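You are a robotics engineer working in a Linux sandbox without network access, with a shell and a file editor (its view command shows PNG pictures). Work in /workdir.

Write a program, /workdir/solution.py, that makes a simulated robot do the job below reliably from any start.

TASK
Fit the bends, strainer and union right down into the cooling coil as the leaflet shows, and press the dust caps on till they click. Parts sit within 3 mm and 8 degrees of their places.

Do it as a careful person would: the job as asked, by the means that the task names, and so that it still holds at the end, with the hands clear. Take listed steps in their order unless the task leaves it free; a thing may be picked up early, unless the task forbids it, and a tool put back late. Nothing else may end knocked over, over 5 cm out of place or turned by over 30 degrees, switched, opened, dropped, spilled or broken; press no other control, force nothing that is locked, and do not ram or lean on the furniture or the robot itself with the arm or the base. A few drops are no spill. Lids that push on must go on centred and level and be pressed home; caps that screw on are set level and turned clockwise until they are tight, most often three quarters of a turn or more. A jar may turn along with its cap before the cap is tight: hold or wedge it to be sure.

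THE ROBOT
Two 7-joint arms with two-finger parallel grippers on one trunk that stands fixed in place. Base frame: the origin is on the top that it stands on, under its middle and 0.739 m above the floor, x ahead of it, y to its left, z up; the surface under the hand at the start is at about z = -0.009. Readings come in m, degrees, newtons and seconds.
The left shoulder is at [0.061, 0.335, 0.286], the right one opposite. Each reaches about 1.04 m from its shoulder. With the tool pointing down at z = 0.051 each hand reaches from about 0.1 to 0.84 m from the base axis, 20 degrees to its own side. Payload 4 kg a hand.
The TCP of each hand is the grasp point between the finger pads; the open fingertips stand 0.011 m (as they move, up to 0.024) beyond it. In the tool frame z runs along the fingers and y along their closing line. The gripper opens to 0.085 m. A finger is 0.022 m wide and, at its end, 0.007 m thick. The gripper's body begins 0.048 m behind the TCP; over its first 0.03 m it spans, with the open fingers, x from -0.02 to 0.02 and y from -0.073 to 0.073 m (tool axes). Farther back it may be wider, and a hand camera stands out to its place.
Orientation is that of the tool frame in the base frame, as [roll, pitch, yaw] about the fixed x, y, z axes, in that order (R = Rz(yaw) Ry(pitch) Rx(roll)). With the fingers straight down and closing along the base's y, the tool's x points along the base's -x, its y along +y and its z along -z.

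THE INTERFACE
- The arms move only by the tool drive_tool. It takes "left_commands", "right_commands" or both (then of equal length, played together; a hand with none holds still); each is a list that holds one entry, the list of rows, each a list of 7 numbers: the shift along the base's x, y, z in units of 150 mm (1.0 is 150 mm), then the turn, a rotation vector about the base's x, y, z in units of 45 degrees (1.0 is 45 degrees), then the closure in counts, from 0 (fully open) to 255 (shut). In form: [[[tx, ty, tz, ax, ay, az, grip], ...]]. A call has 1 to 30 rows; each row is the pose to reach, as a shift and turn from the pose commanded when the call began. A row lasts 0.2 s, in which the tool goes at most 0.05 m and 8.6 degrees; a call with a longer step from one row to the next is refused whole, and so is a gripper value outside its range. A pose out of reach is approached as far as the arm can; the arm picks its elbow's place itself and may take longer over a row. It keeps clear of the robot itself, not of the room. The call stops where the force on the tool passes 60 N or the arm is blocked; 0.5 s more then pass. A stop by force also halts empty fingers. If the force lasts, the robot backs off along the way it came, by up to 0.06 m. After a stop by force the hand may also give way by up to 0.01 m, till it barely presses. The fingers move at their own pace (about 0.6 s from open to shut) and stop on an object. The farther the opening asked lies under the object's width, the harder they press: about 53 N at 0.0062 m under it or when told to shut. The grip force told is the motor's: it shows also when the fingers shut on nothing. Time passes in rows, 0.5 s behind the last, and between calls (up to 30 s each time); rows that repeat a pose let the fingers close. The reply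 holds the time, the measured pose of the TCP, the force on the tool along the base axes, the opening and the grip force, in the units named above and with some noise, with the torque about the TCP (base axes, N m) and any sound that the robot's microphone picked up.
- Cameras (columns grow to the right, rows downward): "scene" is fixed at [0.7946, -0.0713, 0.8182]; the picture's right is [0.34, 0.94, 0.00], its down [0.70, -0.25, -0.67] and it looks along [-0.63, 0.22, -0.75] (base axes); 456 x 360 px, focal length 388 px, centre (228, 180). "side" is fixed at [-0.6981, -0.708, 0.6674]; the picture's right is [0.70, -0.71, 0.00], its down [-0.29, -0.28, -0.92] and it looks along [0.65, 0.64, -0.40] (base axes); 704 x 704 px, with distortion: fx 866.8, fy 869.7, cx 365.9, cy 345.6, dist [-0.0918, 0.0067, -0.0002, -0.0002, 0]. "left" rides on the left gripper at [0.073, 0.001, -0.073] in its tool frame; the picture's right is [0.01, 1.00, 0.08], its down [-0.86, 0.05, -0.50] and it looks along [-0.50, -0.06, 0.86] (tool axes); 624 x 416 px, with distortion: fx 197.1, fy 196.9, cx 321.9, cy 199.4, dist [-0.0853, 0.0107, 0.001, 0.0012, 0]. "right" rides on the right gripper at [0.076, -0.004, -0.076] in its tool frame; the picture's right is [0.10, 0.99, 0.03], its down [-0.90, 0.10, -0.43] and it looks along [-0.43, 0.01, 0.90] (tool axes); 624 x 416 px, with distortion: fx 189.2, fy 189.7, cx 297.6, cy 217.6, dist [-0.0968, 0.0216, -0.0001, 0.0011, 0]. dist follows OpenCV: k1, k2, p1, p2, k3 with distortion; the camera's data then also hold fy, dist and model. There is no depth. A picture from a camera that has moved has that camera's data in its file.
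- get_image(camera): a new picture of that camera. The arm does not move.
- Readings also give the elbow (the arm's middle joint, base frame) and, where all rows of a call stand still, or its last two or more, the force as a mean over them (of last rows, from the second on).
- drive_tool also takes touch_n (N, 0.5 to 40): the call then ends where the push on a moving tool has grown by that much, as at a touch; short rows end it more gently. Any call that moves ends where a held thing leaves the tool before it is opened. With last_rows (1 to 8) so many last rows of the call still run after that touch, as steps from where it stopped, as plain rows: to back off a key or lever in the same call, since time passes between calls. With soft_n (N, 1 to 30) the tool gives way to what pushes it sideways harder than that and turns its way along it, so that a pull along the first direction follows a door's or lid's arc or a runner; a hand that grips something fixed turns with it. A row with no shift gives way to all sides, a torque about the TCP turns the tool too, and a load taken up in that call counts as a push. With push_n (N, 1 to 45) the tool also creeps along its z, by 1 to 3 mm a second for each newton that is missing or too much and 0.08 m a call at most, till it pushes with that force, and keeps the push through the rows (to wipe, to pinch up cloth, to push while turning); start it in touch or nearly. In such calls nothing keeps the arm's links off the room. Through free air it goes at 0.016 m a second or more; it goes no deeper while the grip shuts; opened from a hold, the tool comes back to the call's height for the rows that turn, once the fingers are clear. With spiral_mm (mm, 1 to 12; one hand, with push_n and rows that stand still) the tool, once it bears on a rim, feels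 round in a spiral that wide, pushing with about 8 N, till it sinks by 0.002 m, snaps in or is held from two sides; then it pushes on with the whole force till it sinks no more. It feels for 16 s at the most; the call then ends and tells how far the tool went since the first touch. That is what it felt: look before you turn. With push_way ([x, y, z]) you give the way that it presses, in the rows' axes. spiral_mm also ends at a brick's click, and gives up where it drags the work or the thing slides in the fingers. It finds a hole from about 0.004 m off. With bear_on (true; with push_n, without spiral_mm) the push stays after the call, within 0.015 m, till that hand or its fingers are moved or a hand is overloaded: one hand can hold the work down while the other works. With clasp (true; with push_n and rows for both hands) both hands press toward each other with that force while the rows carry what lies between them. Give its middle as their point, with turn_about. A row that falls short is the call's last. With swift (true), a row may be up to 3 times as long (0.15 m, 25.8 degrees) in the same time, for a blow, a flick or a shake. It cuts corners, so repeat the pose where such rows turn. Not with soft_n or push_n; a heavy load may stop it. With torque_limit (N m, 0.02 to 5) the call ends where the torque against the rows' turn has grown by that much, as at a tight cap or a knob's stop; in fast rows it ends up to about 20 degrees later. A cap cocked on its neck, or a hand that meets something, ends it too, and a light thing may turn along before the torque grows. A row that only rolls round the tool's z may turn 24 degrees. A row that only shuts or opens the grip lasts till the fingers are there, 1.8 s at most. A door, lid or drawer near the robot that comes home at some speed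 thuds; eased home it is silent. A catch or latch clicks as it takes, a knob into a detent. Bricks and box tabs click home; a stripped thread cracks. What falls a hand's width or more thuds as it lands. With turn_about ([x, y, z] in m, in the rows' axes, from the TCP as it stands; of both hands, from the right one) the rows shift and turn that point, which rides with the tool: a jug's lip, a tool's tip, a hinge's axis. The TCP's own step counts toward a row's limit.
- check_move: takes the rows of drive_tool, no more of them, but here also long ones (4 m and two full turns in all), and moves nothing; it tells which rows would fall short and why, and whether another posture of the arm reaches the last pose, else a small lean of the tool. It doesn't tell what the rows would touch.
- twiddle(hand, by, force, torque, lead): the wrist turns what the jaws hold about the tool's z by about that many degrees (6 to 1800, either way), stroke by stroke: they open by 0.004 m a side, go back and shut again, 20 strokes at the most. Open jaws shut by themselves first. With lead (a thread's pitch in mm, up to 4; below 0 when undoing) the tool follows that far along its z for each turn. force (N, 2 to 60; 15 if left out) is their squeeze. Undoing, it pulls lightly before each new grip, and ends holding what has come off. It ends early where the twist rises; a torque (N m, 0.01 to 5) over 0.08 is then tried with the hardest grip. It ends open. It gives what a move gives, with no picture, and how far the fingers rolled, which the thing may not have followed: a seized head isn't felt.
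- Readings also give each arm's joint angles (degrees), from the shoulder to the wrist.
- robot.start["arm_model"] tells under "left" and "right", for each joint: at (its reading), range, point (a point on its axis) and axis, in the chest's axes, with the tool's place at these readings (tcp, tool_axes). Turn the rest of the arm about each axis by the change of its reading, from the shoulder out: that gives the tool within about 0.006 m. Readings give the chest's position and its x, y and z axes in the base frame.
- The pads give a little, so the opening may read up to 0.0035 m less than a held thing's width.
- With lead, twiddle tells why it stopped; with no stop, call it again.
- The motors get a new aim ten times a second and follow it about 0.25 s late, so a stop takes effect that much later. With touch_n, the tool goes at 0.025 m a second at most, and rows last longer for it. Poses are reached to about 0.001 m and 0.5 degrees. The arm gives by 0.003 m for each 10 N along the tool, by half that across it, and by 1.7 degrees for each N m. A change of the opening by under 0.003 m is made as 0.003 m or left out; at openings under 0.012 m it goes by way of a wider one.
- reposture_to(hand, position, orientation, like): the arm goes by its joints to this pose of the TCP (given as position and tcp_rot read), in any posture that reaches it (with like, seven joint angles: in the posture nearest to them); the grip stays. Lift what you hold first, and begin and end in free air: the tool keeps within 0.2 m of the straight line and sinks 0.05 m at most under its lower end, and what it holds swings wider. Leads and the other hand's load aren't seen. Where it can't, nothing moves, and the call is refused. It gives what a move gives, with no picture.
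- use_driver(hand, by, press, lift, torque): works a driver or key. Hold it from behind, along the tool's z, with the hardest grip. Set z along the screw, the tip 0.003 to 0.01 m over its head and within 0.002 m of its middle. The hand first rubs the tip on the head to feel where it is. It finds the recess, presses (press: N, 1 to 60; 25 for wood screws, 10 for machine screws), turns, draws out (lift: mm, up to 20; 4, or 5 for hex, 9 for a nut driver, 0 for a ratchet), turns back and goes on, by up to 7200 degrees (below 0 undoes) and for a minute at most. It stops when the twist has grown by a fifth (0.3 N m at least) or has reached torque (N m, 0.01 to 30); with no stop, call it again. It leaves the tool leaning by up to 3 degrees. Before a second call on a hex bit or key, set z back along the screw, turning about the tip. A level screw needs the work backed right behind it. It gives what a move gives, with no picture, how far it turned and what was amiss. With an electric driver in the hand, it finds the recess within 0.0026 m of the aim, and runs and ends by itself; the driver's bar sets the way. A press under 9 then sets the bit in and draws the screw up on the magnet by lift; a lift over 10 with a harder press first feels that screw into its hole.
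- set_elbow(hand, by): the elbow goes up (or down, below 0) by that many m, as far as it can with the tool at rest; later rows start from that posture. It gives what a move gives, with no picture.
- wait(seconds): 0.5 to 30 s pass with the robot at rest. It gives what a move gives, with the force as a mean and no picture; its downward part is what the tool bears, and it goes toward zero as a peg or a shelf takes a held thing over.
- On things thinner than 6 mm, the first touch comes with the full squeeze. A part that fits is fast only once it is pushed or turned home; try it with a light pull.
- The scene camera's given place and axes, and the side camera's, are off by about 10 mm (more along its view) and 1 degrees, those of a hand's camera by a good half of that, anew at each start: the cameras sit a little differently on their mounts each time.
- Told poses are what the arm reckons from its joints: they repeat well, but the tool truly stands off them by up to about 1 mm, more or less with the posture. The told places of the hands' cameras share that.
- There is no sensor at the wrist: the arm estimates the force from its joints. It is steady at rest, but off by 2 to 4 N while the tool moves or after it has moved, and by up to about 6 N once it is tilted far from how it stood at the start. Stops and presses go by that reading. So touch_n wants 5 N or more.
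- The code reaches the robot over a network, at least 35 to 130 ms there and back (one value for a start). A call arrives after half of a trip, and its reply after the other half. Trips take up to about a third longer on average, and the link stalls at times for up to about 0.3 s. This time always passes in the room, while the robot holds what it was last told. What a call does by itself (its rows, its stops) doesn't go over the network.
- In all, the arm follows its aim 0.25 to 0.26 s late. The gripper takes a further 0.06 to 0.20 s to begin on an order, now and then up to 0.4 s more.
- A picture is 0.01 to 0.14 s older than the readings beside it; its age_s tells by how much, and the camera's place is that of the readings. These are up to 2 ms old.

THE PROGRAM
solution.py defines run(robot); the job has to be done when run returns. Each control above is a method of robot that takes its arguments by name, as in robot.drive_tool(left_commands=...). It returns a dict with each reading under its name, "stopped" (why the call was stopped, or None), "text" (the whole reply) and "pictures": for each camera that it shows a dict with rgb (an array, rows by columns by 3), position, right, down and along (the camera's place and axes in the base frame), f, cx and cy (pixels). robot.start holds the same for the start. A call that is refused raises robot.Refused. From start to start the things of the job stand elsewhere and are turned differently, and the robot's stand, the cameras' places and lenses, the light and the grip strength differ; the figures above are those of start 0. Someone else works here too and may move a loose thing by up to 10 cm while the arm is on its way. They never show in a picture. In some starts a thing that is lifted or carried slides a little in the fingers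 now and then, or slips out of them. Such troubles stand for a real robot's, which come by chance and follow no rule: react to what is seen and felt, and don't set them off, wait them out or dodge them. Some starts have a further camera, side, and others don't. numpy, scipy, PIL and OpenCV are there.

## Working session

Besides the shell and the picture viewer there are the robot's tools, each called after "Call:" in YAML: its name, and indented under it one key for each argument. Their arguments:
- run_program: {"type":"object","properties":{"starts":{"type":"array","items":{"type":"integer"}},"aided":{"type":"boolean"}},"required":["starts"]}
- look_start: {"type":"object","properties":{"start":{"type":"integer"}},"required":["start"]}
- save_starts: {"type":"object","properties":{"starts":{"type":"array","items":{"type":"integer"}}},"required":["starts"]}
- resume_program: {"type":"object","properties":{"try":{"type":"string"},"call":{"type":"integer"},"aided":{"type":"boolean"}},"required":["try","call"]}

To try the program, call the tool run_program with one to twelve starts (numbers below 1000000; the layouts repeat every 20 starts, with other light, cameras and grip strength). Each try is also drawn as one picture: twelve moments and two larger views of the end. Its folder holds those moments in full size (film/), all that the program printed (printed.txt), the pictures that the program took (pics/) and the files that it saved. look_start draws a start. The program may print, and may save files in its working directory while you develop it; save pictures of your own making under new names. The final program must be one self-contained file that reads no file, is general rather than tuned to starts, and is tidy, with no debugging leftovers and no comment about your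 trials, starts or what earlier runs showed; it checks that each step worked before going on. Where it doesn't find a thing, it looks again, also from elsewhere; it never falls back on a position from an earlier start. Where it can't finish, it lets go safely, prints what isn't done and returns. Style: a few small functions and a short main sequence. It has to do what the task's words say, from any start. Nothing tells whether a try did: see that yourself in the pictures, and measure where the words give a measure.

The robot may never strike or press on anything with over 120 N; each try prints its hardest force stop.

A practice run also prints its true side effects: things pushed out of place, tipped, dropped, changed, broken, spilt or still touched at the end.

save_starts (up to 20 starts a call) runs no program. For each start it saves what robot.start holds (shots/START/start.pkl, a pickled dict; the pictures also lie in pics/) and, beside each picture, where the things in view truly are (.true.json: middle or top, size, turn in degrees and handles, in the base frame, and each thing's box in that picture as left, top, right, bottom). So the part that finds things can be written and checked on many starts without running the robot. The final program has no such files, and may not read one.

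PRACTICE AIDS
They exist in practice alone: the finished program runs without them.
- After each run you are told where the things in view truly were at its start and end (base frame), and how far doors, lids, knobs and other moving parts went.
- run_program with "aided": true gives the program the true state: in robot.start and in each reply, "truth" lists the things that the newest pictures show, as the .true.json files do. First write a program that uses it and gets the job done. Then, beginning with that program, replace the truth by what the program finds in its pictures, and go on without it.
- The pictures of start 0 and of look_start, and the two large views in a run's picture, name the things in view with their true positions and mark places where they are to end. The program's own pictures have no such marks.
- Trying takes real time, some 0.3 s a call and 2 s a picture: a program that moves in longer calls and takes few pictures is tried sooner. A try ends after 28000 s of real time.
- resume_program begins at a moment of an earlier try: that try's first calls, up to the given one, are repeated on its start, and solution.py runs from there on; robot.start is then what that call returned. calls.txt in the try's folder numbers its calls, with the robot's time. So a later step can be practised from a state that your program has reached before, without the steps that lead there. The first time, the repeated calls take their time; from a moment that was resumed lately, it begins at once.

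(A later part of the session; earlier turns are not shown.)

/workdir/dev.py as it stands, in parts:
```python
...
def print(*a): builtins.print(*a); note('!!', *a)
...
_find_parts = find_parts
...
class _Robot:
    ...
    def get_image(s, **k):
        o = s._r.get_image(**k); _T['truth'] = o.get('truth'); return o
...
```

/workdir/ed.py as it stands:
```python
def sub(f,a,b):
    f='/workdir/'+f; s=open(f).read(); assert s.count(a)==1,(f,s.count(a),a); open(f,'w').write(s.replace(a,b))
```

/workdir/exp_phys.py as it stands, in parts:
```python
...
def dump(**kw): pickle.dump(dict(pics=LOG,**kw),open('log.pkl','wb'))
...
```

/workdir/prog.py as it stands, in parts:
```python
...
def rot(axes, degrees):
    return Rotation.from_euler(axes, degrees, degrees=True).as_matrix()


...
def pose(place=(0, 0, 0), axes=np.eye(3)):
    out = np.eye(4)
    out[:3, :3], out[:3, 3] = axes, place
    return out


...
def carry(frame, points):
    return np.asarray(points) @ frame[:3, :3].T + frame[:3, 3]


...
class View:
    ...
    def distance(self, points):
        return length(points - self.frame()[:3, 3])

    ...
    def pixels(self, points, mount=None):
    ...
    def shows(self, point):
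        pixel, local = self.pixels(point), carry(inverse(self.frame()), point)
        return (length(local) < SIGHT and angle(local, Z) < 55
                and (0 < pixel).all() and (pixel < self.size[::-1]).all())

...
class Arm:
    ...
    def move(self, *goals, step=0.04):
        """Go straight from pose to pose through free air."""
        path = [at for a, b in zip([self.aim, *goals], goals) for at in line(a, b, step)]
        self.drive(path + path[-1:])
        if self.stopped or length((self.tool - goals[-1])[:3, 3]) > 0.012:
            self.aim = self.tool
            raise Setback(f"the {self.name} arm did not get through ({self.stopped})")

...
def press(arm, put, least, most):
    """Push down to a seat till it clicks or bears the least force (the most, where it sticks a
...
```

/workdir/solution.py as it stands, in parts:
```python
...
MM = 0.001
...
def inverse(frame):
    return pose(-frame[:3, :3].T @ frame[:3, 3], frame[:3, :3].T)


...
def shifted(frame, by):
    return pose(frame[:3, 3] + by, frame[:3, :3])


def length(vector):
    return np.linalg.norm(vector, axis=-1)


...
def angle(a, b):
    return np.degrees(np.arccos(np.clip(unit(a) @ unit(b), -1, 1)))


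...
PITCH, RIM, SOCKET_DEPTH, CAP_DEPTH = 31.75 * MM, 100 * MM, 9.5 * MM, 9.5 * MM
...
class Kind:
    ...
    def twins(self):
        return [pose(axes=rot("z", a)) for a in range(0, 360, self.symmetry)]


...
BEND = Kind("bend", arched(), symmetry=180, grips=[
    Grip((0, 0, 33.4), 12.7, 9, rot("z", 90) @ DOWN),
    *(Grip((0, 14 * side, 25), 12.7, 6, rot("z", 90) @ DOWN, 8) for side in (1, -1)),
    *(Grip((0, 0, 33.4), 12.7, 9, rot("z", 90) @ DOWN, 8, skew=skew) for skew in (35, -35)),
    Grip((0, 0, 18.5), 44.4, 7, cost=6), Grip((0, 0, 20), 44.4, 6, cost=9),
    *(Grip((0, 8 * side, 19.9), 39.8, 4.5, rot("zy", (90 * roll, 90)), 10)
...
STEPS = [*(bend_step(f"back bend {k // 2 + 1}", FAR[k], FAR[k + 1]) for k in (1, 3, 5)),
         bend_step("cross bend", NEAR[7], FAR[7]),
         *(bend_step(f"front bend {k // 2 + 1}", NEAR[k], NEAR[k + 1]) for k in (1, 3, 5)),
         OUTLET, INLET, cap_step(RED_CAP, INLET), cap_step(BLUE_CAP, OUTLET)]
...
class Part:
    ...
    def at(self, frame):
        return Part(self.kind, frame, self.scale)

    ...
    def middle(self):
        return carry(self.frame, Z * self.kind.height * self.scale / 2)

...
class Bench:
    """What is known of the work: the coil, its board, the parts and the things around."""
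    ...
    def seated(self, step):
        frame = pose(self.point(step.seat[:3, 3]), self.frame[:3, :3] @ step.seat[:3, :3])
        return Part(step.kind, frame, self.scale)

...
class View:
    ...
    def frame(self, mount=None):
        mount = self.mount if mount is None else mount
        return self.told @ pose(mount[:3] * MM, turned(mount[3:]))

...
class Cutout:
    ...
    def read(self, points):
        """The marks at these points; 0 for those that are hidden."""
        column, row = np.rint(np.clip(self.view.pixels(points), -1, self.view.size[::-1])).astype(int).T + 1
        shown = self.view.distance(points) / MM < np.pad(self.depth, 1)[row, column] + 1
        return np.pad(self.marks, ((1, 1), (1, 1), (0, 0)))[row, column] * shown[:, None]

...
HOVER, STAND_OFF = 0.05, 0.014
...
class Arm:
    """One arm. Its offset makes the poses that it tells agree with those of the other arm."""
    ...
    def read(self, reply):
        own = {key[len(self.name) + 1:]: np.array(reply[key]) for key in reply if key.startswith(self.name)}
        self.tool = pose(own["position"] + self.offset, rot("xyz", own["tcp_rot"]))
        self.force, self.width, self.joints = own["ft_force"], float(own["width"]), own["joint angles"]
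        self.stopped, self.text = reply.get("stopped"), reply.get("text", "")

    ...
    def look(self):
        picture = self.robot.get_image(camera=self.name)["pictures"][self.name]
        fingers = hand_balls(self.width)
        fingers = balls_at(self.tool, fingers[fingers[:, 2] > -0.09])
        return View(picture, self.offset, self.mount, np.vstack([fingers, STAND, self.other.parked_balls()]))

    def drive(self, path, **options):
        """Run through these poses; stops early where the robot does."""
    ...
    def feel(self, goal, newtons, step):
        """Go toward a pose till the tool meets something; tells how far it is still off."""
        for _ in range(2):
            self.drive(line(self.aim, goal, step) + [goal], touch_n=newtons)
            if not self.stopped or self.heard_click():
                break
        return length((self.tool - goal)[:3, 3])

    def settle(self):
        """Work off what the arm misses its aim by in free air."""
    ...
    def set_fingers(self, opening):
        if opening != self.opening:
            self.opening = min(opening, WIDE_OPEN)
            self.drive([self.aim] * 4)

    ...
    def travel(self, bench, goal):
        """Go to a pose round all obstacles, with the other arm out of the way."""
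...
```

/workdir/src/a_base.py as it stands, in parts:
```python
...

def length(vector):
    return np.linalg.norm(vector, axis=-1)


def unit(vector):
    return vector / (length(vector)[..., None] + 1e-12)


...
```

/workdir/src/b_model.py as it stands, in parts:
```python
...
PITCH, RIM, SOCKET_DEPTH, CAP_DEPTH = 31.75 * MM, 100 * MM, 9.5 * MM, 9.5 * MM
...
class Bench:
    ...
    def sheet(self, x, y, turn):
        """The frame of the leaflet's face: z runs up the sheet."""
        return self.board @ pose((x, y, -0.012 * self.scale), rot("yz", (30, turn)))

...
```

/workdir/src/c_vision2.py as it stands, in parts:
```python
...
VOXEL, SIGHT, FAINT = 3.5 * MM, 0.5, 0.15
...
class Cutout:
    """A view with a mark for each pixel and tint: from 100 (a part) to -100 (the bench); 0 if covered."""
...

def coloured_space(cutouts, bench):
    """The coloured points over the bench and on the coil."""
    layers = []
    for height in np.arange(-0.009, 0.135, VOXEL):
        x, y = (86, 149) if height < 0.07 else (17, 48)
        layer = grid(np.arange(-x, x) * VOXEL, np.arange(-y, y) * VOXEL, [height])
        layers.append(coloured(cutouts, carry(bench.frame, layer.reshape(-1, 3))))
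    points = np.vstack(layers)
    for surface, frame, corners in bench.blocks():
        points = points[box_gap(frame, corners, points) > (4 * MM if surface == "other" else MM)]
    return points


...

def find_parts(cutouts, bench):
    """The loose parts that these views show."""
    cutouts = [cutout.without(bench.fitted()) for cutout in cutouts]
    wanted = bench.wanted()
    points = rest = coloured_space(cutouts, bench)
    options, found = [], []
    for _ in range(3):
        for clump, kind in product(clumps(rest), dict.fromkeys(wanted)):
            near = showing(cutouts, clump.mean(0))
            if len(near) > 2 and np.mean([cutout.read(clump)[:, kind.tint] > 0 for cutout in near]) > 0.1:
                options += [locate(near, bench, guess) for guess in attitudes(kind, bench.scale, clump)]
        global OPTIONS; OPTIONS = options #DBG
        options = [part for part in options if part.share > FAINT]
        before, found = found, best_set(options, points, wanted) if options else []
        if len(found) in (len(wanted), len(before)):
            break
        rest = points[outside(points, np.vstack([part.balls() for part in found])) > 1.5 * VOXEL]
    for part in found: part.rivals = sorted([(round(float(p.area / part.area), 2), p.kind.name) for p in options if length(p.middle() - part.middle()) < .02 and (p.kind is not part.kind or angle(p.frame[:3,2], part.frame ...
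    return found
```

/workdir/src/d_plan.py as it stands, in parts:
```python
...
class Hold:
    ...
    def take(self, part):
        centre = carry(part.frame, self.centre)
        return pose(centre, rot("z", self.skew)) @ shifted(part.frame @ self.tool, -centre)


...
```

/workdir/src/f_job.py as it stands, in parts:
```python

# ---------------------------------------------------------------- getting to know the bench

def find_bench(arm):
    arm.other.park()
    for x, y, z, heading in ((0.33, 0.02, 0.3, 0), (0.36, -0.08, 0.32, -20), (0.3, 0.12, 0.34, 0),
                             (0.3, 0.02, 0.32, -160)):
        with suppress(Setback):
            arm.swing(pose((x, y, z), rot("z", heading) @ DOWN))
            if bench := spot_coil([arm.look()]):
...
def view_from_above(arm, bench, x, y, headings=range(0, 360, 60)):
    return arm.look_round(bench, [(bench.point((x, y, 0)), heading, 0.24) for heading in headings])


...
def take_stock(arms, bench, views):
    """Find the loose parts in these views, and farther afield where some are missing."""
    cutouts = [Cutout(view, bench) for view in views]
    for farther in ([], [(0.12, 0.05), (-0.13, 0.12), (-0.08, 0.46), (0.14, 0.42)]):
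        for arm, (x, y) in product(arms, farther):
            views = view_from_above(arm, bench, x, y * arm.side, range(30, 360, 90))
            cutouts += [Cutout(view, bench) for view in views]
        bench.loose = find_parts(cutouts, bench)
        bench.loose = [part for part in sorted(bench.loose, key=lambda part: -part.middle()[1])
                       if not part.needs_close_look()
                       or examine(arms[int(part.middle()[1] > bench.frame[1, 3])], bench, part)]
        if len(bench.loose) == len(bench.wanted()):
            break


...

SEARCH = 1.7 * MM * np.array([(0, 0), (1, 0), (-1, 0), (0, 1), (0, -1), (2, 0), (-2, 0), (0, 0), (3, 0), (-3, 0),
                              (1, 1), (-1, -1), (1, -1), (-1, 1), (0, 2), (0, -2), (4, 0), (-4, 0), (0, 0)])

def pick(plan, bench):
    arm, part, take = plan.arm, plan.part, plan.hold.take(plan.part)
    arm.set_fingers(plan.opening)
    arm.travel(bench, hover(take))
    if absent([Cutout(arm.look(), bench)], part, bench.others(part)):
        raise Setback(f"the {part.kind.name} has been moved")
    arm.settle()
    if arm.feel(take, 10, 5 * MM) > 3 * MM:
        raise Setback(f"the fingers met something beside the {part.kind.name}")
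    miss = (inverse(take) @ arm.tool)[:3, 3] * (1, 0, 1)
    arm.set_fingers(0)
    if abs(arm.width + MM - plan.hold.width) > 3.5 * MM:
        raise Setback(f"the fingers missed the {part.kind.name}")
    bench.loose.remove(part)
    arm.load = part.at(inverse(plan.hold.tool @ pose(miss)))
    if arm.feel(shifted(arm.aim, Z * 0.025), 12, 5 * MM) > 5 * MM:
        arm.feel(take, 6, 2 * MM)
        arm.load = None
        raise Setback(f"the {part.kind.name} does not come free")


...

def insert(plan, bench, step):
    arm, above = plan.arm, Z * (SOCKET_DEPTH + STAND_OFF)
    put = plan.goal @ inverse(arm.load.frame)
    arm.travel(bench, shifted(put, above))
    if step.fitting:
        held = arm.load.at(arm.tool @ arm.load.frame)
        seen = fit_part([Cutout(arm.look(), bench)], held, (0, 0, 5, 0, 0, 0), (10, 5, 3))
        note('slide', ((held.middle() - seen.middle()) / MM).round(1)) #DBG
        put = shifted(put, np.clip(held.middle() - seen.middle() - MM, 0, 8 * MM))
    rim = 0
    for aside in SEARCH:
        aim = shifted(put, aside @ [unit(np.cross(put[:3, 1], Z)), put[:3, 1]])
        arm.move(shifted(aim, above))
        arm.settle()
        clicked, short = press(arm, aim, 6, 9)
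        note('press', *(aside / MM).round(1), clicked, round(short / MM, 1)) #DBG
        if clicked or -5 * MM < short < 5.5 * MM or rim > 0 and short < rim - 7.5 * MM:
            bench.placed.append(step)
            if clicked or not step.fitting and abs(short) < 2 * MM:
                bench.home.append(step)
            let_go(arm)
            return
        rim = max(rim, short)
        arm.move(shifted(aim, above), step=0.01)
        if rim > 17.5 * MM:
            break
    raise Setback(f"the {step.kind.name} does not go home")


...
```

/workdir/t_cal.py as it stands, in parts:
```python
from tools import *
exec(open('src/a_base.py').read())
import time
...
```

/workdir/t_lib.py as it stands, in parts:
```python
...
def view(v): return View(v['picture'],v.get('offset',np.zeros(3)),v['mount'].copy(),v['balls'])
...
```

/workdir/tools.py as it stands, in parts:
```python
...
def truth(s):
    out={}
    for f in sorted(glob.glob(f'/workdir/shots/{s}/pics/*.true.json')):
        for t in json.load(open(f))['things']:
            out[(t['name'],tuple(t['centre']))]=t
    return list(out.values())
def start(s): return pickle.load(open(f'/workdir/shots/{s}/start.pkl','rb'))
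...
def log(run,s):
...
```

```bash
cd /workdir && sed -n '448,457p' runs/022_start316/calls.txt | cut -c1-120; cat build.py; python3 - <<'E'
import pickle,numpy as np
f=open('runs/022_start316/log.pkl','rb'); pickle.load(f)
for i in range(138):
    v=pickle.load(f)
    if v['hand']=='left': L=v
b=v['bench']; np.set_printoptions(precision=8,floatmode='maxprec',linewidth=1000)
src=f'''
array=np.array
def _setup(robot):
    r=_Robot(robot); st=dict(robot.start); pics={{}}
    for n in ('right','left'):
        o=robot.get_image(camera=n); pics.update(o['pictures'])
    st['pictures']=pics; r.start=st
    arms=right,left=Arm(r,'right'),Arm(r,'left'); right.other,left.other=left,right; left.parked=True
    right.mount[:]={v['mount']!r}; left.mount[:]={L['mount']!r}; left.offset={L['offset']!r}
    K={{s.kind.name:s.kind for s in STEPS}}
    bench=Bench({b['frame']!r},{b['scale']!r},{b['basket']!r},{b['leaflet']!r},[Part(K[n],f,{b['scale']!r}) for n,f in {b['loose']!r}],[STEPS[i] for i in {b['done']}])
    bench.home=list(bench.placed); return arms,bench
def _truth(arm,tag):
    v=arm.look(); held=arm.load.at(arm.tool@arm.load.frame)
    t=min((t for t in _T['truth'] if 'bend' in t['name']),key=lambda t:length(np.array(t['centre'])-held.middle()))
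    builtins.print(tag,'err',((np.array(t['centre'])-held.middle())/MM).round(1),'tilt',t['tilt'],round(angle(held.frame[:3,2],Z),1),'yaw',t['yaw'],round(np.degrees(np.arctan2(held.frame[1,1],held.frame[0,1])),1),'z',t['foot_top_z'],'f',arm.force,'w',arm.width,'tool',(arm.tool[:3,3]/MM).round(1))
'''
open('dev_state316.py','w').write(src)
open('exp_jam.py','w').write('''
def run(robot):
    arms,bench=_setup(robot); arm=arms[0]; arm.opening=.058
    part=min(bench.loose,key=lambda p:length(p.middle()-arm.tool[:3,3])); bench.loose.remove(part)
    arm.load=part.at(inverse(arm.tool)@part.frame); _truth(arm,'open')
    arm.set_fingers(0); _truth(arm,'shut')
    arm.feel(shifted(arm.aim, Z * 0.025), 12, 5 * MM); _truth(arm,'lifted')
    step=STEPS[5]; put=min((bench.seated(step).frame@t@inverse(arm.load.frame) for t in BEND.twins()),key=lambda p:p[0,3])
    above=Z*(SOCKET_DEPTH+STAND_OFF); arm.travel(bench,shifted(put,above)); arm.settle(); _truth(arm,'above')
    arm.feel(put,6,1.5*MM); _truth(arm,'touch')
    for k in range(7):
        arm.drive([shifted(arm.aim,-Z*2.5*MM)]*2); _truth(arm,'push %.1f'%((arm.tool-put)[2,3]/MM))
''')
E
python3 build.py dev.py dev_state316.py exp_jam.py; python3 -c "import ast;ast.parse(open('/workdir/solution.py').read())"
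```

```text
448 1102.8 s drive_tool
449 1102.8 s get_image
450 1105.8 s drive_tool
451 1107.5 s drive_tool
452 1109.5 s drive_tool
453 1116.2 s drive_tool
454 1118.4 s drive_tool
455 1119.3 s drive_tool
456 1122.6 s drive_tool
457 1123.9 s drive_tool
import sys,glob
src=''.join(open(f).read() for f in sorted(glob.glob('/workdir/src/*.py')))
open('/workdir/prog.py','w').write(src+'\ndef note(*a): pass\n')
if not sys.argv[1:]: src=''.join(l for l in src.splitlines(True) if '#DBG' not in l)
for extra in sys.argv[1:]: src+='\n\n'+open('/workdir/'+extra).read()
open('/workdir/solution.py','w').write(src)
print(len(src.splitlines()),'lines')
1654 lines
```

Call:
resume_program:
  try: "022_start316"
  call: 450
  aided: true

```text
start 316: the program ran to its end; ended at 1132 s after 27 calls; force stops 0; side effects: coil bend1 is still touched; picture: runs/023_start316/film.png
truly, at the start (base frame, m): copper return bend middle [0.278, 0.318, 0.03], turned 85.0 degrees; copper return bend middle [0.199, 0.206, 0.01], turned -44.0 degrees; copper return bend middle [0.327, 0.314, 0.03], turned 85.0 degrees; copper return bend middle [0.321, 0.239, 0.03], turned 85.0 degrees; copper return bend middle [0.377, 0.31, 0.03], turned -94.0 degrees; copper return bend middle [0.371, 0.235, 0.03], turned 84.0 degrees; copper return bend middle [0.492, 0.263, 0.03], turned 167.0 degrees; copper inlet strainer middle [0.316, -0.19, 0.04], turned 61.0 degrees; brass outlet union middle [0.335, -0.3, 0.035], turned -152.0 degrees; red dust cap middle [0.208, -0.15, 0.018], turned -71.0 degrees; blue dust cap middle [0.253, -0.24, 0.018], turned 170.0 degrees; small cooling coil middle [0.314, 0.025, 0.06], turned -95.0 degrees; coil job board middle [0.343,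 0.023, 0.011], turned -95.0 degrees; coil leaflet middle [0.617, -0.002, 0.13], turned -93.0 degrees; blue shirt middle [0.375, 0.504, 0.045], its own corners (two of the hem, then the upper outer ends) [[0.376, 0.409, 0.005], [0.357, 0.516, 0.003], [0.497, 0.413, 0.014], [0.31, 0.44, 0.003]], the middle of its top edge [0.416, 0.611, 0.006], 12% lying open; washing basket middle [0.398, 0.51, 0.04], turned -5.0 degrees
truly, at the end (base frame, m): copper return bend middle [0.321, -0.047, 0.119], turned 85.0 degrees; copper return bend middle [0.301, 0.034, 0.126], turned 83.0 degrees; copper return bend middle [0.305, -0.085, 0.119], turned 145.0 degrees; copper return bend middle [0.332, 0.079, 0.119], turned 85.0 degrees; copper return bend middle [0.306, 0.097, 0.119], turned -95.0 degrees; copper return bend middle [0.327, 0.016, 0.119], turned 85.0 degrees; copper return bend middle [0.511, 0.052, 0.011], turned -179.0 degrees; copper inlet strainer middle [0.316, -0.19, 0.04], turned 61.0 degrees; brass outlet union middle [0.335, -0.3, 0.035], turned -152.0 degrees; red dust cap middle [0.208, -0.149, 0.018], turned -71.0 degrees; blue dust cap middle [0.254, -0.24, 0.018], turned 170.0 degrees; small cooling coil middle [0.314, 0.025, 0.059], turned -95.0 degrees; coil job board middle [0.343, 0.023, 0.011], turned -95.0 degrees; coil leaflet middle [0.618, -0.003, 0.13], turned -93.0 degrees; blue shirt middle [0.375, 0.504, 0.045], its own corners (two of the hem, then the upper outer ends) [[0.376, 0.409, 0.005], [0.357, 0.516, 0.003], [0.497, 0.413, 0.014], [0.31, 0.44, 0.003]], the middle of its top edge [0.416, 0.611, 0.006], 12% lying open; washing basket middle [0.398, 0.51, 0.04], turned -5.0 degrees
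open err [0.5 0.5 0.2] tilt 92 90.0 yaw -31.0 -30.6 z [-0.003, 0.011] f [-2.1  0.9  0.3] w 0.058 tool [ 296.1 -390.4   22.4]
shut err [0.6 0.1 0. ] tilt 92 90.0 yaw -31.0 -30.7 z [-0.003, 0.011] f [-2.1  0.8  0.6] w 0.0439 tool [ 296.  -390.    22.6]
lifted err [0.9 0.6 0.8] tilt 92 90.0 yaw -31.0 -30.6 z [0.022, 0.035] f [-1.   1.  -0.5] w 0.0439 tool [ 295.7 -390.5   46.8]
above err [ 0.7 -0.  -0.9] tilt 2 0.1 yaw 82.0 85.4 z [0.122, 0.163] f [ 0.   1.5 -1.3] w 0.0439 tool [281.7  35.6 149.7]
touch err [ 0.7 -0.2 -0.4] tilt 2 0.1 yaw 82.0 85.4 z [0.106, 0.147] f [-0.6  3.   0.8] w 0.0439 tool [281.7  35.8 134.2]
push 8.1 err [ 0.7 -0.2 -0.4] tilt 2 0.2 yaw 82.0 85.4 z [0.106, 0.147] f [-1.4  2.3  4.7] w 0.0439 tool [281.7  35.8 134.1]
push 7.9 err [ 0.8 -0.3 -0.3] tilt 2 0.6 yaw 82.0 85.6 z [0.106, 0.147] f [-2.8  0.9 10.9] w 0.0439 tool [281.6  35.8 133.9]
push 7.8 err [ 0.8 -0.3 -1.2] tilt 2 0.7 yaw 82.0 85.7 z [0.106, 0.147] f [-5.1 -1.7 15.8] w 0.0439 tool [281.5  35.8 133.8]
push 7.4 err [ 0.8 -0.2 -1. ] tilt 2 1.1 yaw 82.0 85.9 z [0.106, 0.147] f [-3.9 -1.5 21.4] w 0.0439 tool [281.5  35.6 133.4]
push 7.3 err [ 0.8 -0.2 -0.9] tilt 2 1.3 yaw 82.0 86.1 z [0.106, 0.147] f [-6.1 -3.9 26.2] w 0.0439 tool [281.5  35.6 133.3]
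push 7.1 err [ 0.8 -0.3 -0.8] tilt 2 1.6 yaw 82.0 86.2 z [0.106, 0.147] f [-4.7 -3.1 29.9] w 0.0439 tool [281.4  35.6 133.1]
push 7.0 err [ 0.7 -0.3 -0.8] tilt 2 1.8 yaw 83.0 86.2 z [0.106, 0.147] f [-6.8 -6.6 37. ] w 0.0439 tool [281.5  35.6 133. ]
```

```bash
cd /workdir && cat > exp_jam.py <<'E'
def run(robot):
    arms,bench=_setup(robot); arm=arms[0]; arm.opening=.058
    part=min(bench.loose,key=lambda p:length(p.middle()-arm.tool[:3,3])); bench.loose.remove(part)
    arm.load=part.at(inverse(arm.tool)@part.frame)
    arm.set_fingers(0)
    arm.feel(shifted(arm.aim, Z * 0.025), 12, 5 * MM)
    step=STEPS[5]; goal=min((bench.seated(step).frame@t for t in BEND.twins()),key=lambda p:(p@inverse(arm.load.frame))[0,3])
    above=Z*(SOCKET_DEPTH+STAND_OFF); P=lambda a:goal@pose(axes=rot('z',a))@inverse(arm.load.frame)
    arm.travel(bench,shifted(P(0),above)); arm.settle(); _truth(arm,'above')
    for a in (-3,-1,0,1,2,3,4,5,6,7,9):
        arm.move(shifted(P(a),above),step=.01); arm.settle(); c,s=press(arm,P(a),6,9); builtins.print('yaw',a,'short %.1f'%(s/MM))
        arm.feel(shifted(P(a),above),15,3*MM)
    _truth(arm,'after')
    arm.move(shifted(P(0),above),step=.01); arm.settle(); arm.feel(P(0),6,1.5*MM); dz=(arm.aim-P(0))[2,3]-3.5*MM
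    for a in (0,-1.5,-3,0,1.5,3,4.5):
        r=robot.wait(seconds=.5) if 0 else None
        arm.drive([shifted(P(a),Z*dz)]*3); builtins.print('twist',a,'short %.1f'%((arm.tool-P(a))[2,3]/MM),arm.force,[l for l in arm.text.split('\n') if 'right_ft_torque' in l])
    _truth(arm,'end')
E
python3 build.py dev.py dev_state316.py exp_jam.py; for r in 18 19 20 21 22; do grep -hE '^(PLAN|press -?[0-9])' runs/0${r}_*/out.txt | awk '/^PLAN/{w=($0~/bend.*final.* w 0.04/); if(w) h=$0; next} w&&h{split(h,a,"lean "); split(a[2],b," "); split(h,c,"tilt "); split(c[2],d," "); printf "t%s/%s,%s:%s  ",d[1],b[1],b[2],$NF; h=""}'; echo; done
```

```text
1660 lines
t90/60,30:5.9  
t90/45,45:4.3  t90/45,45:4.0  t0/15,15:6.7  
t90/45,45:18.4  t90/45,45:8.6  t90/45,45:5.6  t90/45,45:-7.8  t90/45,45:-7.6  t0/0,0:-3.4  t90/45,45:20.2  t90/45,45:21.6  t90/45,45:21.9  t0/0,0:-7.7  t90/45,45:3.0  t0/0,0:-5.1  t0/0,0:-5.5  
t90/45,45:3.3  t0/15,15:1.1  
t0/15,15:0.4  t90/45,45:7.7  t90/45,45:7.6  t90/45,45:6.0  t90/45,45:2.6  
```

Call:
resume_program:
  try: "022_start316"
  call: 450
  aided: true

```text
start 316: the program crashed; ended at 1117 s after 6 calls; force stops 0; side effects: none; picture: runs/024_start316/film.png
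truly, at the start (base frame, m): copper return bend middle [0.278, 0.318, 0.03], turned 85.0 degrees; copper return bend middle [0.199, 0.206, 0.01], turned -44.0 degrees; copper return bend middle [0.327, 0.314, 0.03], turned 85.0 degrees; copper return bend middle [0.321, 0.239, 0.03], turned 85.0 degrees; copper return bend middle [0.377, 0.31, 0.03], turned -94.0 degrees; copper return bend middle [0.371, 0.235, 0.03], turned 84.0 degrees; copper return bend middle [0.492, 0.263, 0.03], turned 167.0 degrees; copper inlet strainer middle [0.316, -0.19, 0.04], turned 61.0 degrees; brass outlet union middle [0.335, -0.3, 0.035], turned -152.0 degrees; red dust cap middle [0.208, -0.15, 0.018], turned -71.0 degrees; blue dust cap middle [0.253, -0.24, 0.018], turned 170.0 degrees; small cooling coil middle [0.314, 0.025, 0.06], turned -95.0 degrees; coil job board middle [0.343, 0.023, 0.011], turned -95.0 degrees; coil leaflet middle [0.617, -0.002, 0.13], turned -93.0 degrees; blue shirt middle [0.375, 0.504, 0.045], its own corners (two of the hem, then the upper outer ends) [[0.376, 0.409, 0.005], [0.357, 0.516, 0.003], [0.497, 0.413, 0.014], [0.31, 0.44, 0.003]], the middle of its top edge [0.416, 0.611, 0.006], 12% lying open; washing basket middle [0.398, 0.51, 0.04], turned -5.0 degrees
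truly, at the end (base frame, m): copper return bend middle [0.321, -0.047, 0.119], turned 85.0 degrees; copper return bend middle [0.361, -0.146, 0.016], turned 30.0 degrees; copper return bend middle [0.305, -0.085, 0.119], turned 145.0 degrees; copper return bend middle [0.332, 0.079, 0.119], turned 85.0 degrees; copper return bend middle [0.306, 0.097, 0.119], turned -95.0 degrees; copper return bend middle [0.327, 0.016, 0.119], turned 85.0 degrees; copper return bend middle [0.511, 0.052, 0.011], turned -179.0 degrees; copper inlet strainer middle [0.316, -0.19, 0.04], turned 61.0 degrees; brass outlet union middle [0.335, -0.3, 0.035], turned -152.0 degrees; red dust cap middle [0.208, -0.15, 0.018], turned -71.0 degrees; blue dust cap middle [0.253, -0.24, 0.018], turned 170.0 degrees; small cooling coil middle [0.314, 0.025, 0.06], turned -95.0 degrees; coil job board middle [0.343, 0.023, 0.011], turned -95.0 degrees; coil leaflet middle [0.618, -0.003, 0.13], turned -93.0 degrees; blue shirt middle [0.375, 0.504, 0.045], its own corners (two of the hem, then the upper outer ends) [[0.376, 0.409, 0.005], [0.357, 0.516, 0.003], [0.497, 0.413, 0.014], [0.31, 0.44, 0.003]], the middle of its top edge [0.416, 0.611, 0.006], 12% lying open; washing basket middle [0.398, 0.51, 0.04], turned -5.0 degrees
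Traceback (most recent call last):
  File "solution.py", line 1651, in run
    arm.travel(bench,shifted(P(0),above)); arm.settle(); _truth(arm,'above')
    ~~~~~~~~~~^^^^^^^^^^^^^^^^^^^^^^^^^^^
  File "solution.py", line 1175, in travel
    self.move(*across, goal)
    ~~~~~~~~~^^^^^^^^^^^^^^^
  File "solution.py", line 1123, in move
    self.drive(path + path[-1:])
    ~~~~~~~~~~^^^^^^^^^^^^^^^^^^
  File "solution.py", line 1116, in drive
    raise Setback("the part slipped out of the fingers")
<run_path>.Setback: the part slipped out of the fingers
```

```bash
cd /workdir && cat > exp_jam.py <<'E'
def run(robot):
    arms,bench=_setup(robot); arm=arms[0]; arm.opening=0
    step=STEPS[5]; goal=bench.seated(step).frame; above=Z*(SOCKET_DEPTH+STAND_OFF)
    arm.load=Part(BEND,inverse(arm.tool)@shifted(goal,above),bench.scale)
    P=lambda a:goal@pose(axes=rot('z',a))@inverse(arm.load.frame)
    _truth(arm,'above')
    for a in (-3,-1,0,1,2,3,4,5,6,7,9):
        arm.move(shifted(P(a),above),step=.01); arm.settle(); c,s=press(arm,P(a),6,9); builtins.print('yaw',a,'short %.1f'%(s/MM))
        arm.feel(shifted(P(a),above),15,3*MM)
    _truth(arm,'after')
    arm.move(shifted(P(0),above),step=.01); arm.settle(); arm.feel(P(0),6,1.5*MM); dz=(arm.aim-P(0))[2,3]-3.5*MM
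    for a in (0,-1.5,-3,0,1.5,3,4.5):
        arm.drive([shifted(P(a),Z*dz)]*3); builtins.print('twist',a,'short %.1f'%((arm.tool-P(a))[2,3]/MM),arm.force,[l[16:] for l in arm.text.split('\n') if 'right_ft_torque' in l])
    _truth(arm,'end')
E
python3 build.py dev.py dev_state316.py exp_jam.py
```

```text
1656 lines
```

Call:
resume_program:
  try: "022_start316"
  call: 455
  aided: true

```text
start 316: the program ran to its end; ended at 1256 s after 100 calls; force stops 0; side effects: coil block is still touched; coil bend1 is still touched; picture: runs/025_start316/film.png
truly, at the start (base frame, m): copper return bend middle [0.278, 0.318, 0.03], turned 85.0 degrees; copper return bend middle [0.199, 0.206, 0.01], turned -44.0 degrees; copper return bend middle [0.327, 0.314, 0.03], turned 85.0 degrees; copper return bend middle [0.321, 0.239, 0.03], turned 85.0 degrees; copper return bend middle [0.377, 0.31, 0.03], turned -94.0 degrees; copper return bend middle [0.371, 0.235, 0.03], turned 84.0 degrees; copper return bend middle [0.492, 0.263, 0.03], turned 167.0 degrees; copper inlet strainer middle [0.316, -0.19, 0.04], turned 61.0 degrees; brass outlet union middle [0.335, -0.3, 0.035], turned -152.0 degrees; red dust cap middle [0.208, -0.15, 0.018], turned -71.0 degrees; blue dust cap middle [0.253, -0.24, 0.018], turned 170.0 degrees; small cooling coil middle [0.314, 0.025, 0.06], turned -95.0 degrees; coil job board middle [0.343, 0.023, 0.011], turned -95.0 degrees; coil leaflet middle [0.617, -0.002, 0.13], turned -93.0 degrees; blue shirt middle [0.375, 0.504, 0.045], its own corners (two of the hem, then the upper outer ends) [[0.376, 0.409, 0.005], [0.357, 0.516, 0.003], [0.497, 0.413, 0.014], [0.31, 0.44, 0.003]], the middle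 of its top edge [0.416, 0.611, 0.006], 12% lying open; washing basket middle [0.398, 0.51, 0.04], turned -5.0 degrees
truly, at the end (base frame, m): copper return bend middle [0.321, -0.047, 0.119], turned 85.0 degrees; copper return bend middle [0.3, 0.034, 0.121], turned 86.0 degrees; copper return bend middle [0.304, -0.085, 0.119], turned 145.0 degrees; copper return bend middle [0.332, 0.079, 0.119], turned 85.0 degrees; copper return bend middle [0.306, 0.097, 0.119], turned -95.0 degrees; copper return bend middle [0.326, 0.016, 0.119], turned 85.0 degrees; copper return bend middle [0.511, 0.052, 0.01], turned -179.0 degrees; copper inlet strainer middle [0.316, -0.19, 0.04], turned 61.0 degrees; brass outlet union middle [0.335, -0.3, 0.035], turned -152.0 degrees; red dust cap middle [0.208, -0.15, 0.018], turned -71.0 degrees; blue dust cap middle [0.254, -0.241, 0.018], turned 170.0 degrees; small cooling coil middle [0.313, 0.025, 0.06], turned -95.0 degrees; coil job board middle [0.343, 0.023, 0.011], turned -95.0 degrees; coil leaflet middle [0.618, -0.003, 0.13], turned -93.0 degrees; blue shirt middle [0.375, 0.504, 0.045], its own corners (two of the hem, then the upper outer ends) [[0.376, 0.409, 0.005], [0.357, 0.516, 0.003], [0.497, 0.413, 0.014], [0.31, 0.44, 0.003]], the middle of its top edge [0.416, 0.611, 0.006], 12% lying open; washing basket middle [0.398, 0.51, 0.04], turned -5.0 degrees
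above err [-0.7 -0.8 -0.7] tilt 2 0.0 yaw 85.0 85.3 z [0.122, 0.162] f [ 0.1  2.1 -0.1] w 0.0439 tool [282.1  35.1 149.1]
yaw -3 short 8.2
yaw -1 short 3.1
yaw 0 short 3.2
yaw 1 short 2.9
yaw 2 short 7.0
yaw 3 short 8.1
yaw 4 short 8.2
yaw 5 short 8.9
yaw 6 short 9.2
yaw 7 short 9.5
yaw 9 short 10.1
after err [-0.2 -0.4 -1.5] tilt 1 0.1 yaw 94.0 94.4 z [0.121, 0.161] f [-0.5  1.5 -0.1] w 0.0439 tool [282.6  31.7 148.9]
twist 0 short 2.8 [0.8 0.4 6.3] [' [-0.49, 0.2, -0.03]']
twist -1.5 short 2.8 [ 1.5 -0.7  5.8] [' [-0.34, 0.2, 0.37]']
twist -3 short 3.1 [ 0.4 -1.1  7.2] [' [-0.41, 0.25, 0.71]']
twist 0 short 2.7 [-0.8  0.7  6. ] [' [-0.47, 0.17, -0.09]']
twist 1.5 short 2.5 [-1.2  1.   5.9] [' [-0.38, 0.07, -0.58]']
twist 3 short 2.6 [-0.9  2.4  6.6] [' [-0.43, 0.17, -1.34]']
twist 4.5 short 2.6 [-1.5  2.8  5.8] [' [-0.35, 0.19, -1.52]']
end err [-0.1 -0.5 -0.9] tilt 2 0.8 yaw 86.0 87.1 z [0.1, 0.141] f [-1.5  2.8  5.8] w 0.0439 tool [281.4  35.1 128.2]
```

```bash
cd /workdir && python3 build.py dev.py; python3 - <<'E'
from t_lib import *
print([(s,t['tilt']) for s in range(20) for t in truth(s) if 'bend' in t['name'] and t['tilt']>60])
f=open('runs/022_start316/log.pkl','rb'); pickle.load(f); V=[]
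while 1:
    try: V.append(pickle.load(f)); V=V[-60:]
    except EOFError: break
k=max(i for i,v in enumerate(V) if 'check_coil' in v['who'])-5; V=V[k:]; pickle.dump(V,open('v/lost316.pkl','wb'))
P=np.array([.581,-.555,.004]); S=[v for v in V if view(v).shows(P)]; print(len(V),len(S),[round(view(v).distance(P),2) for v in S], carry(inverse(V[0]['bench']['frame']),P))
ims=[]
for v in sorted(S,key=lambda v:view(v).distance(P))[:2]:
    im=v['picture']['rgb'].copy(); cv2.circle(im,tuple(np.rint(view(v).pixels(P)).astype(int)),22,(0,255,0),1); ims.append(im)
st=start(16); ims+=[cv2.resize(st['pictures'][c]['rgb'],(624,416)) for c in ('scene','side') if c in st['pictures']]
sheet(ims,2,'v/a.png')
E
```

```text
1601 lines
[(1, 91), (1, 91), (6, 91), (16, 90), (17, 91)]
2 0 [] [ 0.3212 -0.5529 -0.0054]
```

View /workdir/v/a.png

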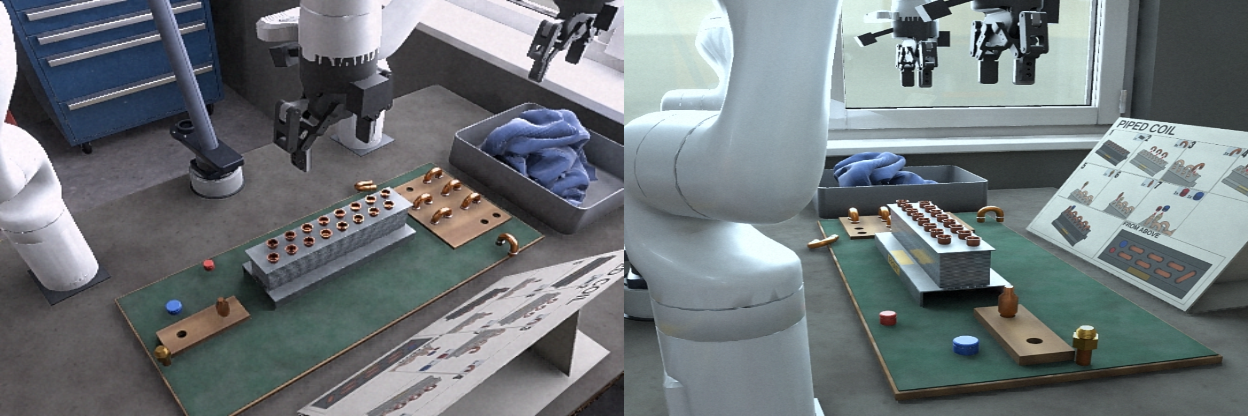

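```bash
cd /workdir && python3 - <<'E'
from ed import sub
sub('src/a_base.py','''def length(vector):''','''def swivelled(frame, centre, degrees):
    return pose(centre, rot("z", degrees)) @ shifted(frame, -centre)


def length(vector):''')
sub('src/d_plan.py','''        centre = carry(part.frame, self.centre)
        return pose(centre, rot("z", self.skew)) @ shifted(part.frame @ self.tool, -centre)
''','''        return swivelled(part.frame @ self.tool, carry(part.frame, self.centre), self.skew)
''')
f='src/c_vision2.py'
sub(f,'''def coloured_space(cutouts, bench):
    """The coloured points over the bench and on the coil."""''','''def coloured_space(cutouts, bench, reach):
    """The coloured points on the coil and within this reach (x, y) of it."""''')
sub(f,'''        x, y = (86, 149) if height < 0.07 else (17, 48)
''','''        x, y = np.rint(np.divide(reach if height < 0.07 else (0.06, 0.168), VOXEL))
''')
sub(f,'def find_parts(cutouts, bench):','def find_parts(cutouts, bench, reach):')
sub(f,'coloured_space(cutouts, bench)\n','coloured_space(cutouts, bench, reach)\n')
f='src/f_job.py'
sub(f,'''# ---------------------------------------------------------------- getting to know the bench
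''','''# ---------------------------------------------------------------- getting to know the bench

AROUND = [(0.12, 0.05), (-0.13, 0.12), (-0.08, 0.46), (0.14, 0.42)]
ROUNDS = [((0.3, 0.52), [], []),        # how far to seek, and where the right and left arm look
          ((0.3, 0.52), AROUND, AROUND),
          ((0.48, 0.8), [(0.32, 0.4), (0.3, 0.6), (0.04, 0.64)], [])]

''')
sub(f,'''    for farther in ([], [(0.12, 0.05), (-0.13, 0.12), (-0.08, 0.46), (0.14, 0.42)]):
        for arm, (x, y) in product(arms, farther):
            views = view_from_above(arm, bench, x, y * arm.side, range(30, 360, 90))
            cutouts += [Cutout(view, bench) for view in views]
        bench.loose = find_parts(cutouts, bench)
''','''    for reach, *farther in ROUNDS:
        for arm, spots in zip(arms, farther):
            cutouts += [Cutout(view, bench) for x, y in spots
                        for view in view_from_above(arm, bench, x, y * arm.side, range(30, 360, 90))]
        bench.loose = find_parts(cutouts, bench, reach)
''')
sub(f,'''    rim = 0
    for aside in SEARCH:
        aim = shifted(put, aside @ [unit(np.cross(put[:3, 1], Z)), put[:3, 1]])
''','''    rim, sideways = 0, [unit(np.cross(put[:3, 1], Z)), put[:3, 1]]
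    for aside, twist in search_pattern(plan.hold):
        aim = shifted(swivelled(put, plan.goal[:3, 3], twist), aside @ sideways)
''')
s=open(f).read(); a=s.index('SEARCH = '); b=s.index('def pick(')
s=s[:a]+s[b:]
s=s.replace('def insert(','''def search_pattern(hold):
    """Shifts and twists to try at a seat; a bend held across both legs may sit twisted."""
    shifts = 1.7 * MM * np.array([(0, 0), (1, 0), (-1, 0), (0, 1), (0, -1), (2, 0), (-2, 0),
                                  (0, 0), (3, 0), (-3, 0), (1, 1), (-1, -1), (1, -1), (-1, 1),
                                  (0, 2), (0, -2), (4, 0), (-4, 0), (0, 0)])
    twists = (0, 2.5, -2.5, 5, -5) if hold.width > PITCH else (0,)
    return [*product(shifts[:1], twists), *product(shifts[1:3], twists[:3]), *product(shifts[3:], [0])]


def insert(''')
open(f,'w').write(s)
sub('dev.py','''def find_parts(cutouts, bench):
    P = _find_parts(cutouts, bench)''','''def find_parts(cutouts, bench, reach):
    P = _find_parts(cutouts, bench, reach)''')
E
grep -n 'find_parts' *.py | grep -v '^prog\|^solution\|^dev.py' | cut -c1-140; cat mock.py | head -70; cat dev_drop.py
```

```text
dev_truth.py:13:def find_parts(views, bench):
t_cache.py:4:    b=bench_of(V[-1],D['truth']); b.loose=find_parts([Cutout(view(v),b) for v in V],b)
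t_find.py:4:    b=bench_of(V[-1],D['truth']); t=time.time(); o=np.r_[b.basket,b.leaflet]; find_neighbours([view(v) for v in V],b); print('nb
"""Crude offline stand-in for the robot: only to catch coding errors."""
import os; os.environ['OMP_NUM_THREADS']='1'
from t_plan import *
class Mock:
    class Refused(Exception): pass
    def __init__(m,s,slips):
        _,m.b=world(s); m.start=start(s); m.t=0; m.slips=slips; m.n=0; m.S={}; m.snapped=[]
        for h in ('left','right'):
            T=pose(m.start[h+'_position'],rot('xyz',m.start[h+'_tcp_rot'])); p=m.start['pictures'][h]; v=View(p,0,np.zeros(6),None)
            m.S[h]=dict(aim=T,tool=T,w=WIDE_OPEN,held=None,f=0,cam=inverse(T)@v.told,rays=carry(inverse(v.told),v.sight_points()))
    def reply(m,stopped=None,text=''):
        m.t+=1; o=dict(time=m.t,stopped=stopped,text=text,pictures={})
        for h,S in m.S.items():
            q=posture(1 if h=='left' else -1,S['tool'])
            o.update({h+'_position':S['tool'][:3,3].tolist(),h+'_tcp_rot':Rotation.from_matrix(S['tool'][:3,:3]).as_euler('xyz',degrees=True).tolist(),h+'_ft_force':[0,0,S['f']],h+'_width':S['w'],h+'_joint angles':[0]*7 if q is None else q.tolist()})
        return o
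    def reposture_to(m,hand,position,orientation,like=None):
        S=m.S[hand]; S['aim']=S['tool']=pose(position,rot('xyz',orientation)); return m.reply()
    def depth(m,S,T):
        b=m.b
        if S['held']:
            p,rel=S['held']; q=p.at(T@rel); seats=[b.seated(s) for s in STEPS if s.kind is p.kind and length((b.seated(s).middle()-q.middle())[:2])<.004]
            return ((seats[0] if seats else grounded(q.moved(Z*.1),b) if not q.sunk(b.blocks()).any() else q).middle()-q.middle())[2],None
        tip=carry(T,Z*fingertip(0))
        if S['w']<.003:
            for p in sorted(b.loose,key=lambda p:-p.middle()[2]):
                if length((p.middle()-tip)[:2])<.008: return p.skin()[...,2].max()-tip[2],p
            if length((b.point(SOCKETS)-tip)[:,:2]).min()<.008: return b.point(Z*RIM)[2]-tip[2],None
        return -1,None
    def drive_tool(m,left_commands=None,right_commands=None,touch_n=None):
        S=m.S['left' if left_commands else 'right']; rows=np.array((left_commands or right_commands)[0],float); A=S['aim']; text=''
        d=np.diff(np.vstack([np.zeros(7),rows]),axis=0); assert 0<len(rows)<=30 and length(d[:,:3]).max()<=1/3 and length(d[:,3:6]).max()*45<=(8.6 if length(rows[:,3:6]).max()<1 else 999) and 0<=rows[:,6].min()<=rows[:,6].max()<=255
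        for r in rows:
            S['aim']=T=pose(A[:3,3]+r[:3]*.15,turned(r[3:6]*45)@A[:3,:3]); d,on=m.depth(S,T); d=max(d,0); S['tool']=shifted(T,Z*d); S['f']=d*2000; w=WIDE_OPEN*(1-r[6]/255)
            if S['held']: S['held'][0].frame=S['tool']@S['held'][1]
            if on and S['f']>25 and on not in m.snapped: m.snapped.append(on); text='heard: snap'
            if touch_n and S['f']>touch_n: S['aim']=S['tool']; S['f']=0; return m.reply('touch',"on the row's line")
            if w>S['w']: S['held']=None; S['w']=w
            elif not S['held']:
                for p in m.b.loose:
                    L=carry(inverse(T),p.skin()).reshape(-1,3); L=L[(abs(L[:,0])<.016)&(abs(L[:,1])<S['w']/2)&(L[:,2]<fingertip(S["w"])+.005)&(L[:,2]>-.02)]
                    if len(L)>3 and w<.002: S['held']=p,inverse(T)@p.frame; w=np.ptp(L[:,1]); m.n+=1
                S['w']=w
            if S['held'] and m.n in m.slips and T[2,3]>.12:
                p=S['held'][0]; p.frame=grounded(p.at(pose(m.b.point((.11,.05,.1)),rot('yz',(90,40*m.n)))),m.b).frame; S['held']=None; S['w']=0
        return m.reply(None,text)
    def get_image(m,camera):
        S=m.S[camera]; C=S['tool']@S['cam']; p=dict(m.start['pictures'][camera],position=C[:3,3],right=C[:3,0],down=C[:3,1],along=C[:3,2]); v=View(p,0,np.zeros(6),None); B=m.b.blocks()
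        depth,hit=v.cast(carry(C,S['rays']),B); col=dict(table=(120,115,110),board=(70,100,85),wood=(180,155,125),steel=(150,152,160),other=(170,170,170)); im=np.uint8([col[x[0]] for x in B])[hit]
        things=[(m.b.point(s+lathed((0,16),(-11,13))),(120,55,25)) for s in SOCKETS]+[(q.skin(),{'union':(170,130,40),'red cap':(200,50,45),'blue cap':(40,90,210)}.get(q.kind.name,(170,90,45))) for q in m.b.loose]
        for skin,c in sorted(things,key=lambda t:-v.distance(t[0].mean((0,1)))):
            if angle(carry(inverse(C),skin.mean((0,1))),Z)<62:
                k=np.zeros(v.size,np.uint8); draw(k,np.rint(v.pixels(skin)).astype(np.int32)); im[(k>0)&(depth>v.distance(skin.mean((0,1)))-.004)]=c
        p['rgb']=im; return dict(pictures={camera:p})
if __name__=='__main__':
    s=int(sys.argv[1]); m=Mock(s,[int(a) for a in sys.argv[2:]]); src=open('/workdir/solution.py').read(); os.makedirs(f'/tmp/mock{s}',exist_ok=True); os.chdir(f'/tmp/mock{s}')
    import types; M=sys.modules['solution']=types.ModuleType('solution'); exec(compile(src,'/workdir/solution.py','exec'),M.__dict__); M.run(m)
    print(s,'calls',m.t,'misses',[round(min(length(p.middle()-m.b.seated(x).middle()) for p in m.b.loose if p.kind is x.kind)*1e3) for x in STEPS])
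# ======== dev: test the recovery by opening the fingers in mid-carry
_travel = Arm.travel; _D = {}
def _travel2(s, bench, goal):
    if 'rng' not in _D:
        _D['rng'] = r = np.random.default_rng(int(abs(bench.frame[0, 3]) * 1e7))
        _D['todo'] = set(r.choice(7, 1).tolist() + r.choice([7, 8, 9, 10], 3, replace=False).tolist())
    k = len(bench.home)
    if s.load and k in _D['todo']:
        _D['todo'].remove(k)
        across = Room(s, bench).route(s.tool, goal, s.width, s.load)
        if across:
            n = int(_D['rng'].uniform(0.15, 1) * len(across)) + 1
            s.move(*across[:n]); note('DROP', s.load.kind.name, (carry(inverse(bench.frame), s.tool[:3, 3]) * 1000).round())
            s.set_fingers(s.width + 0.006); s.set_fingers(0)
    _travel(s, bench, goal)
Arm.travel = _travel2
```

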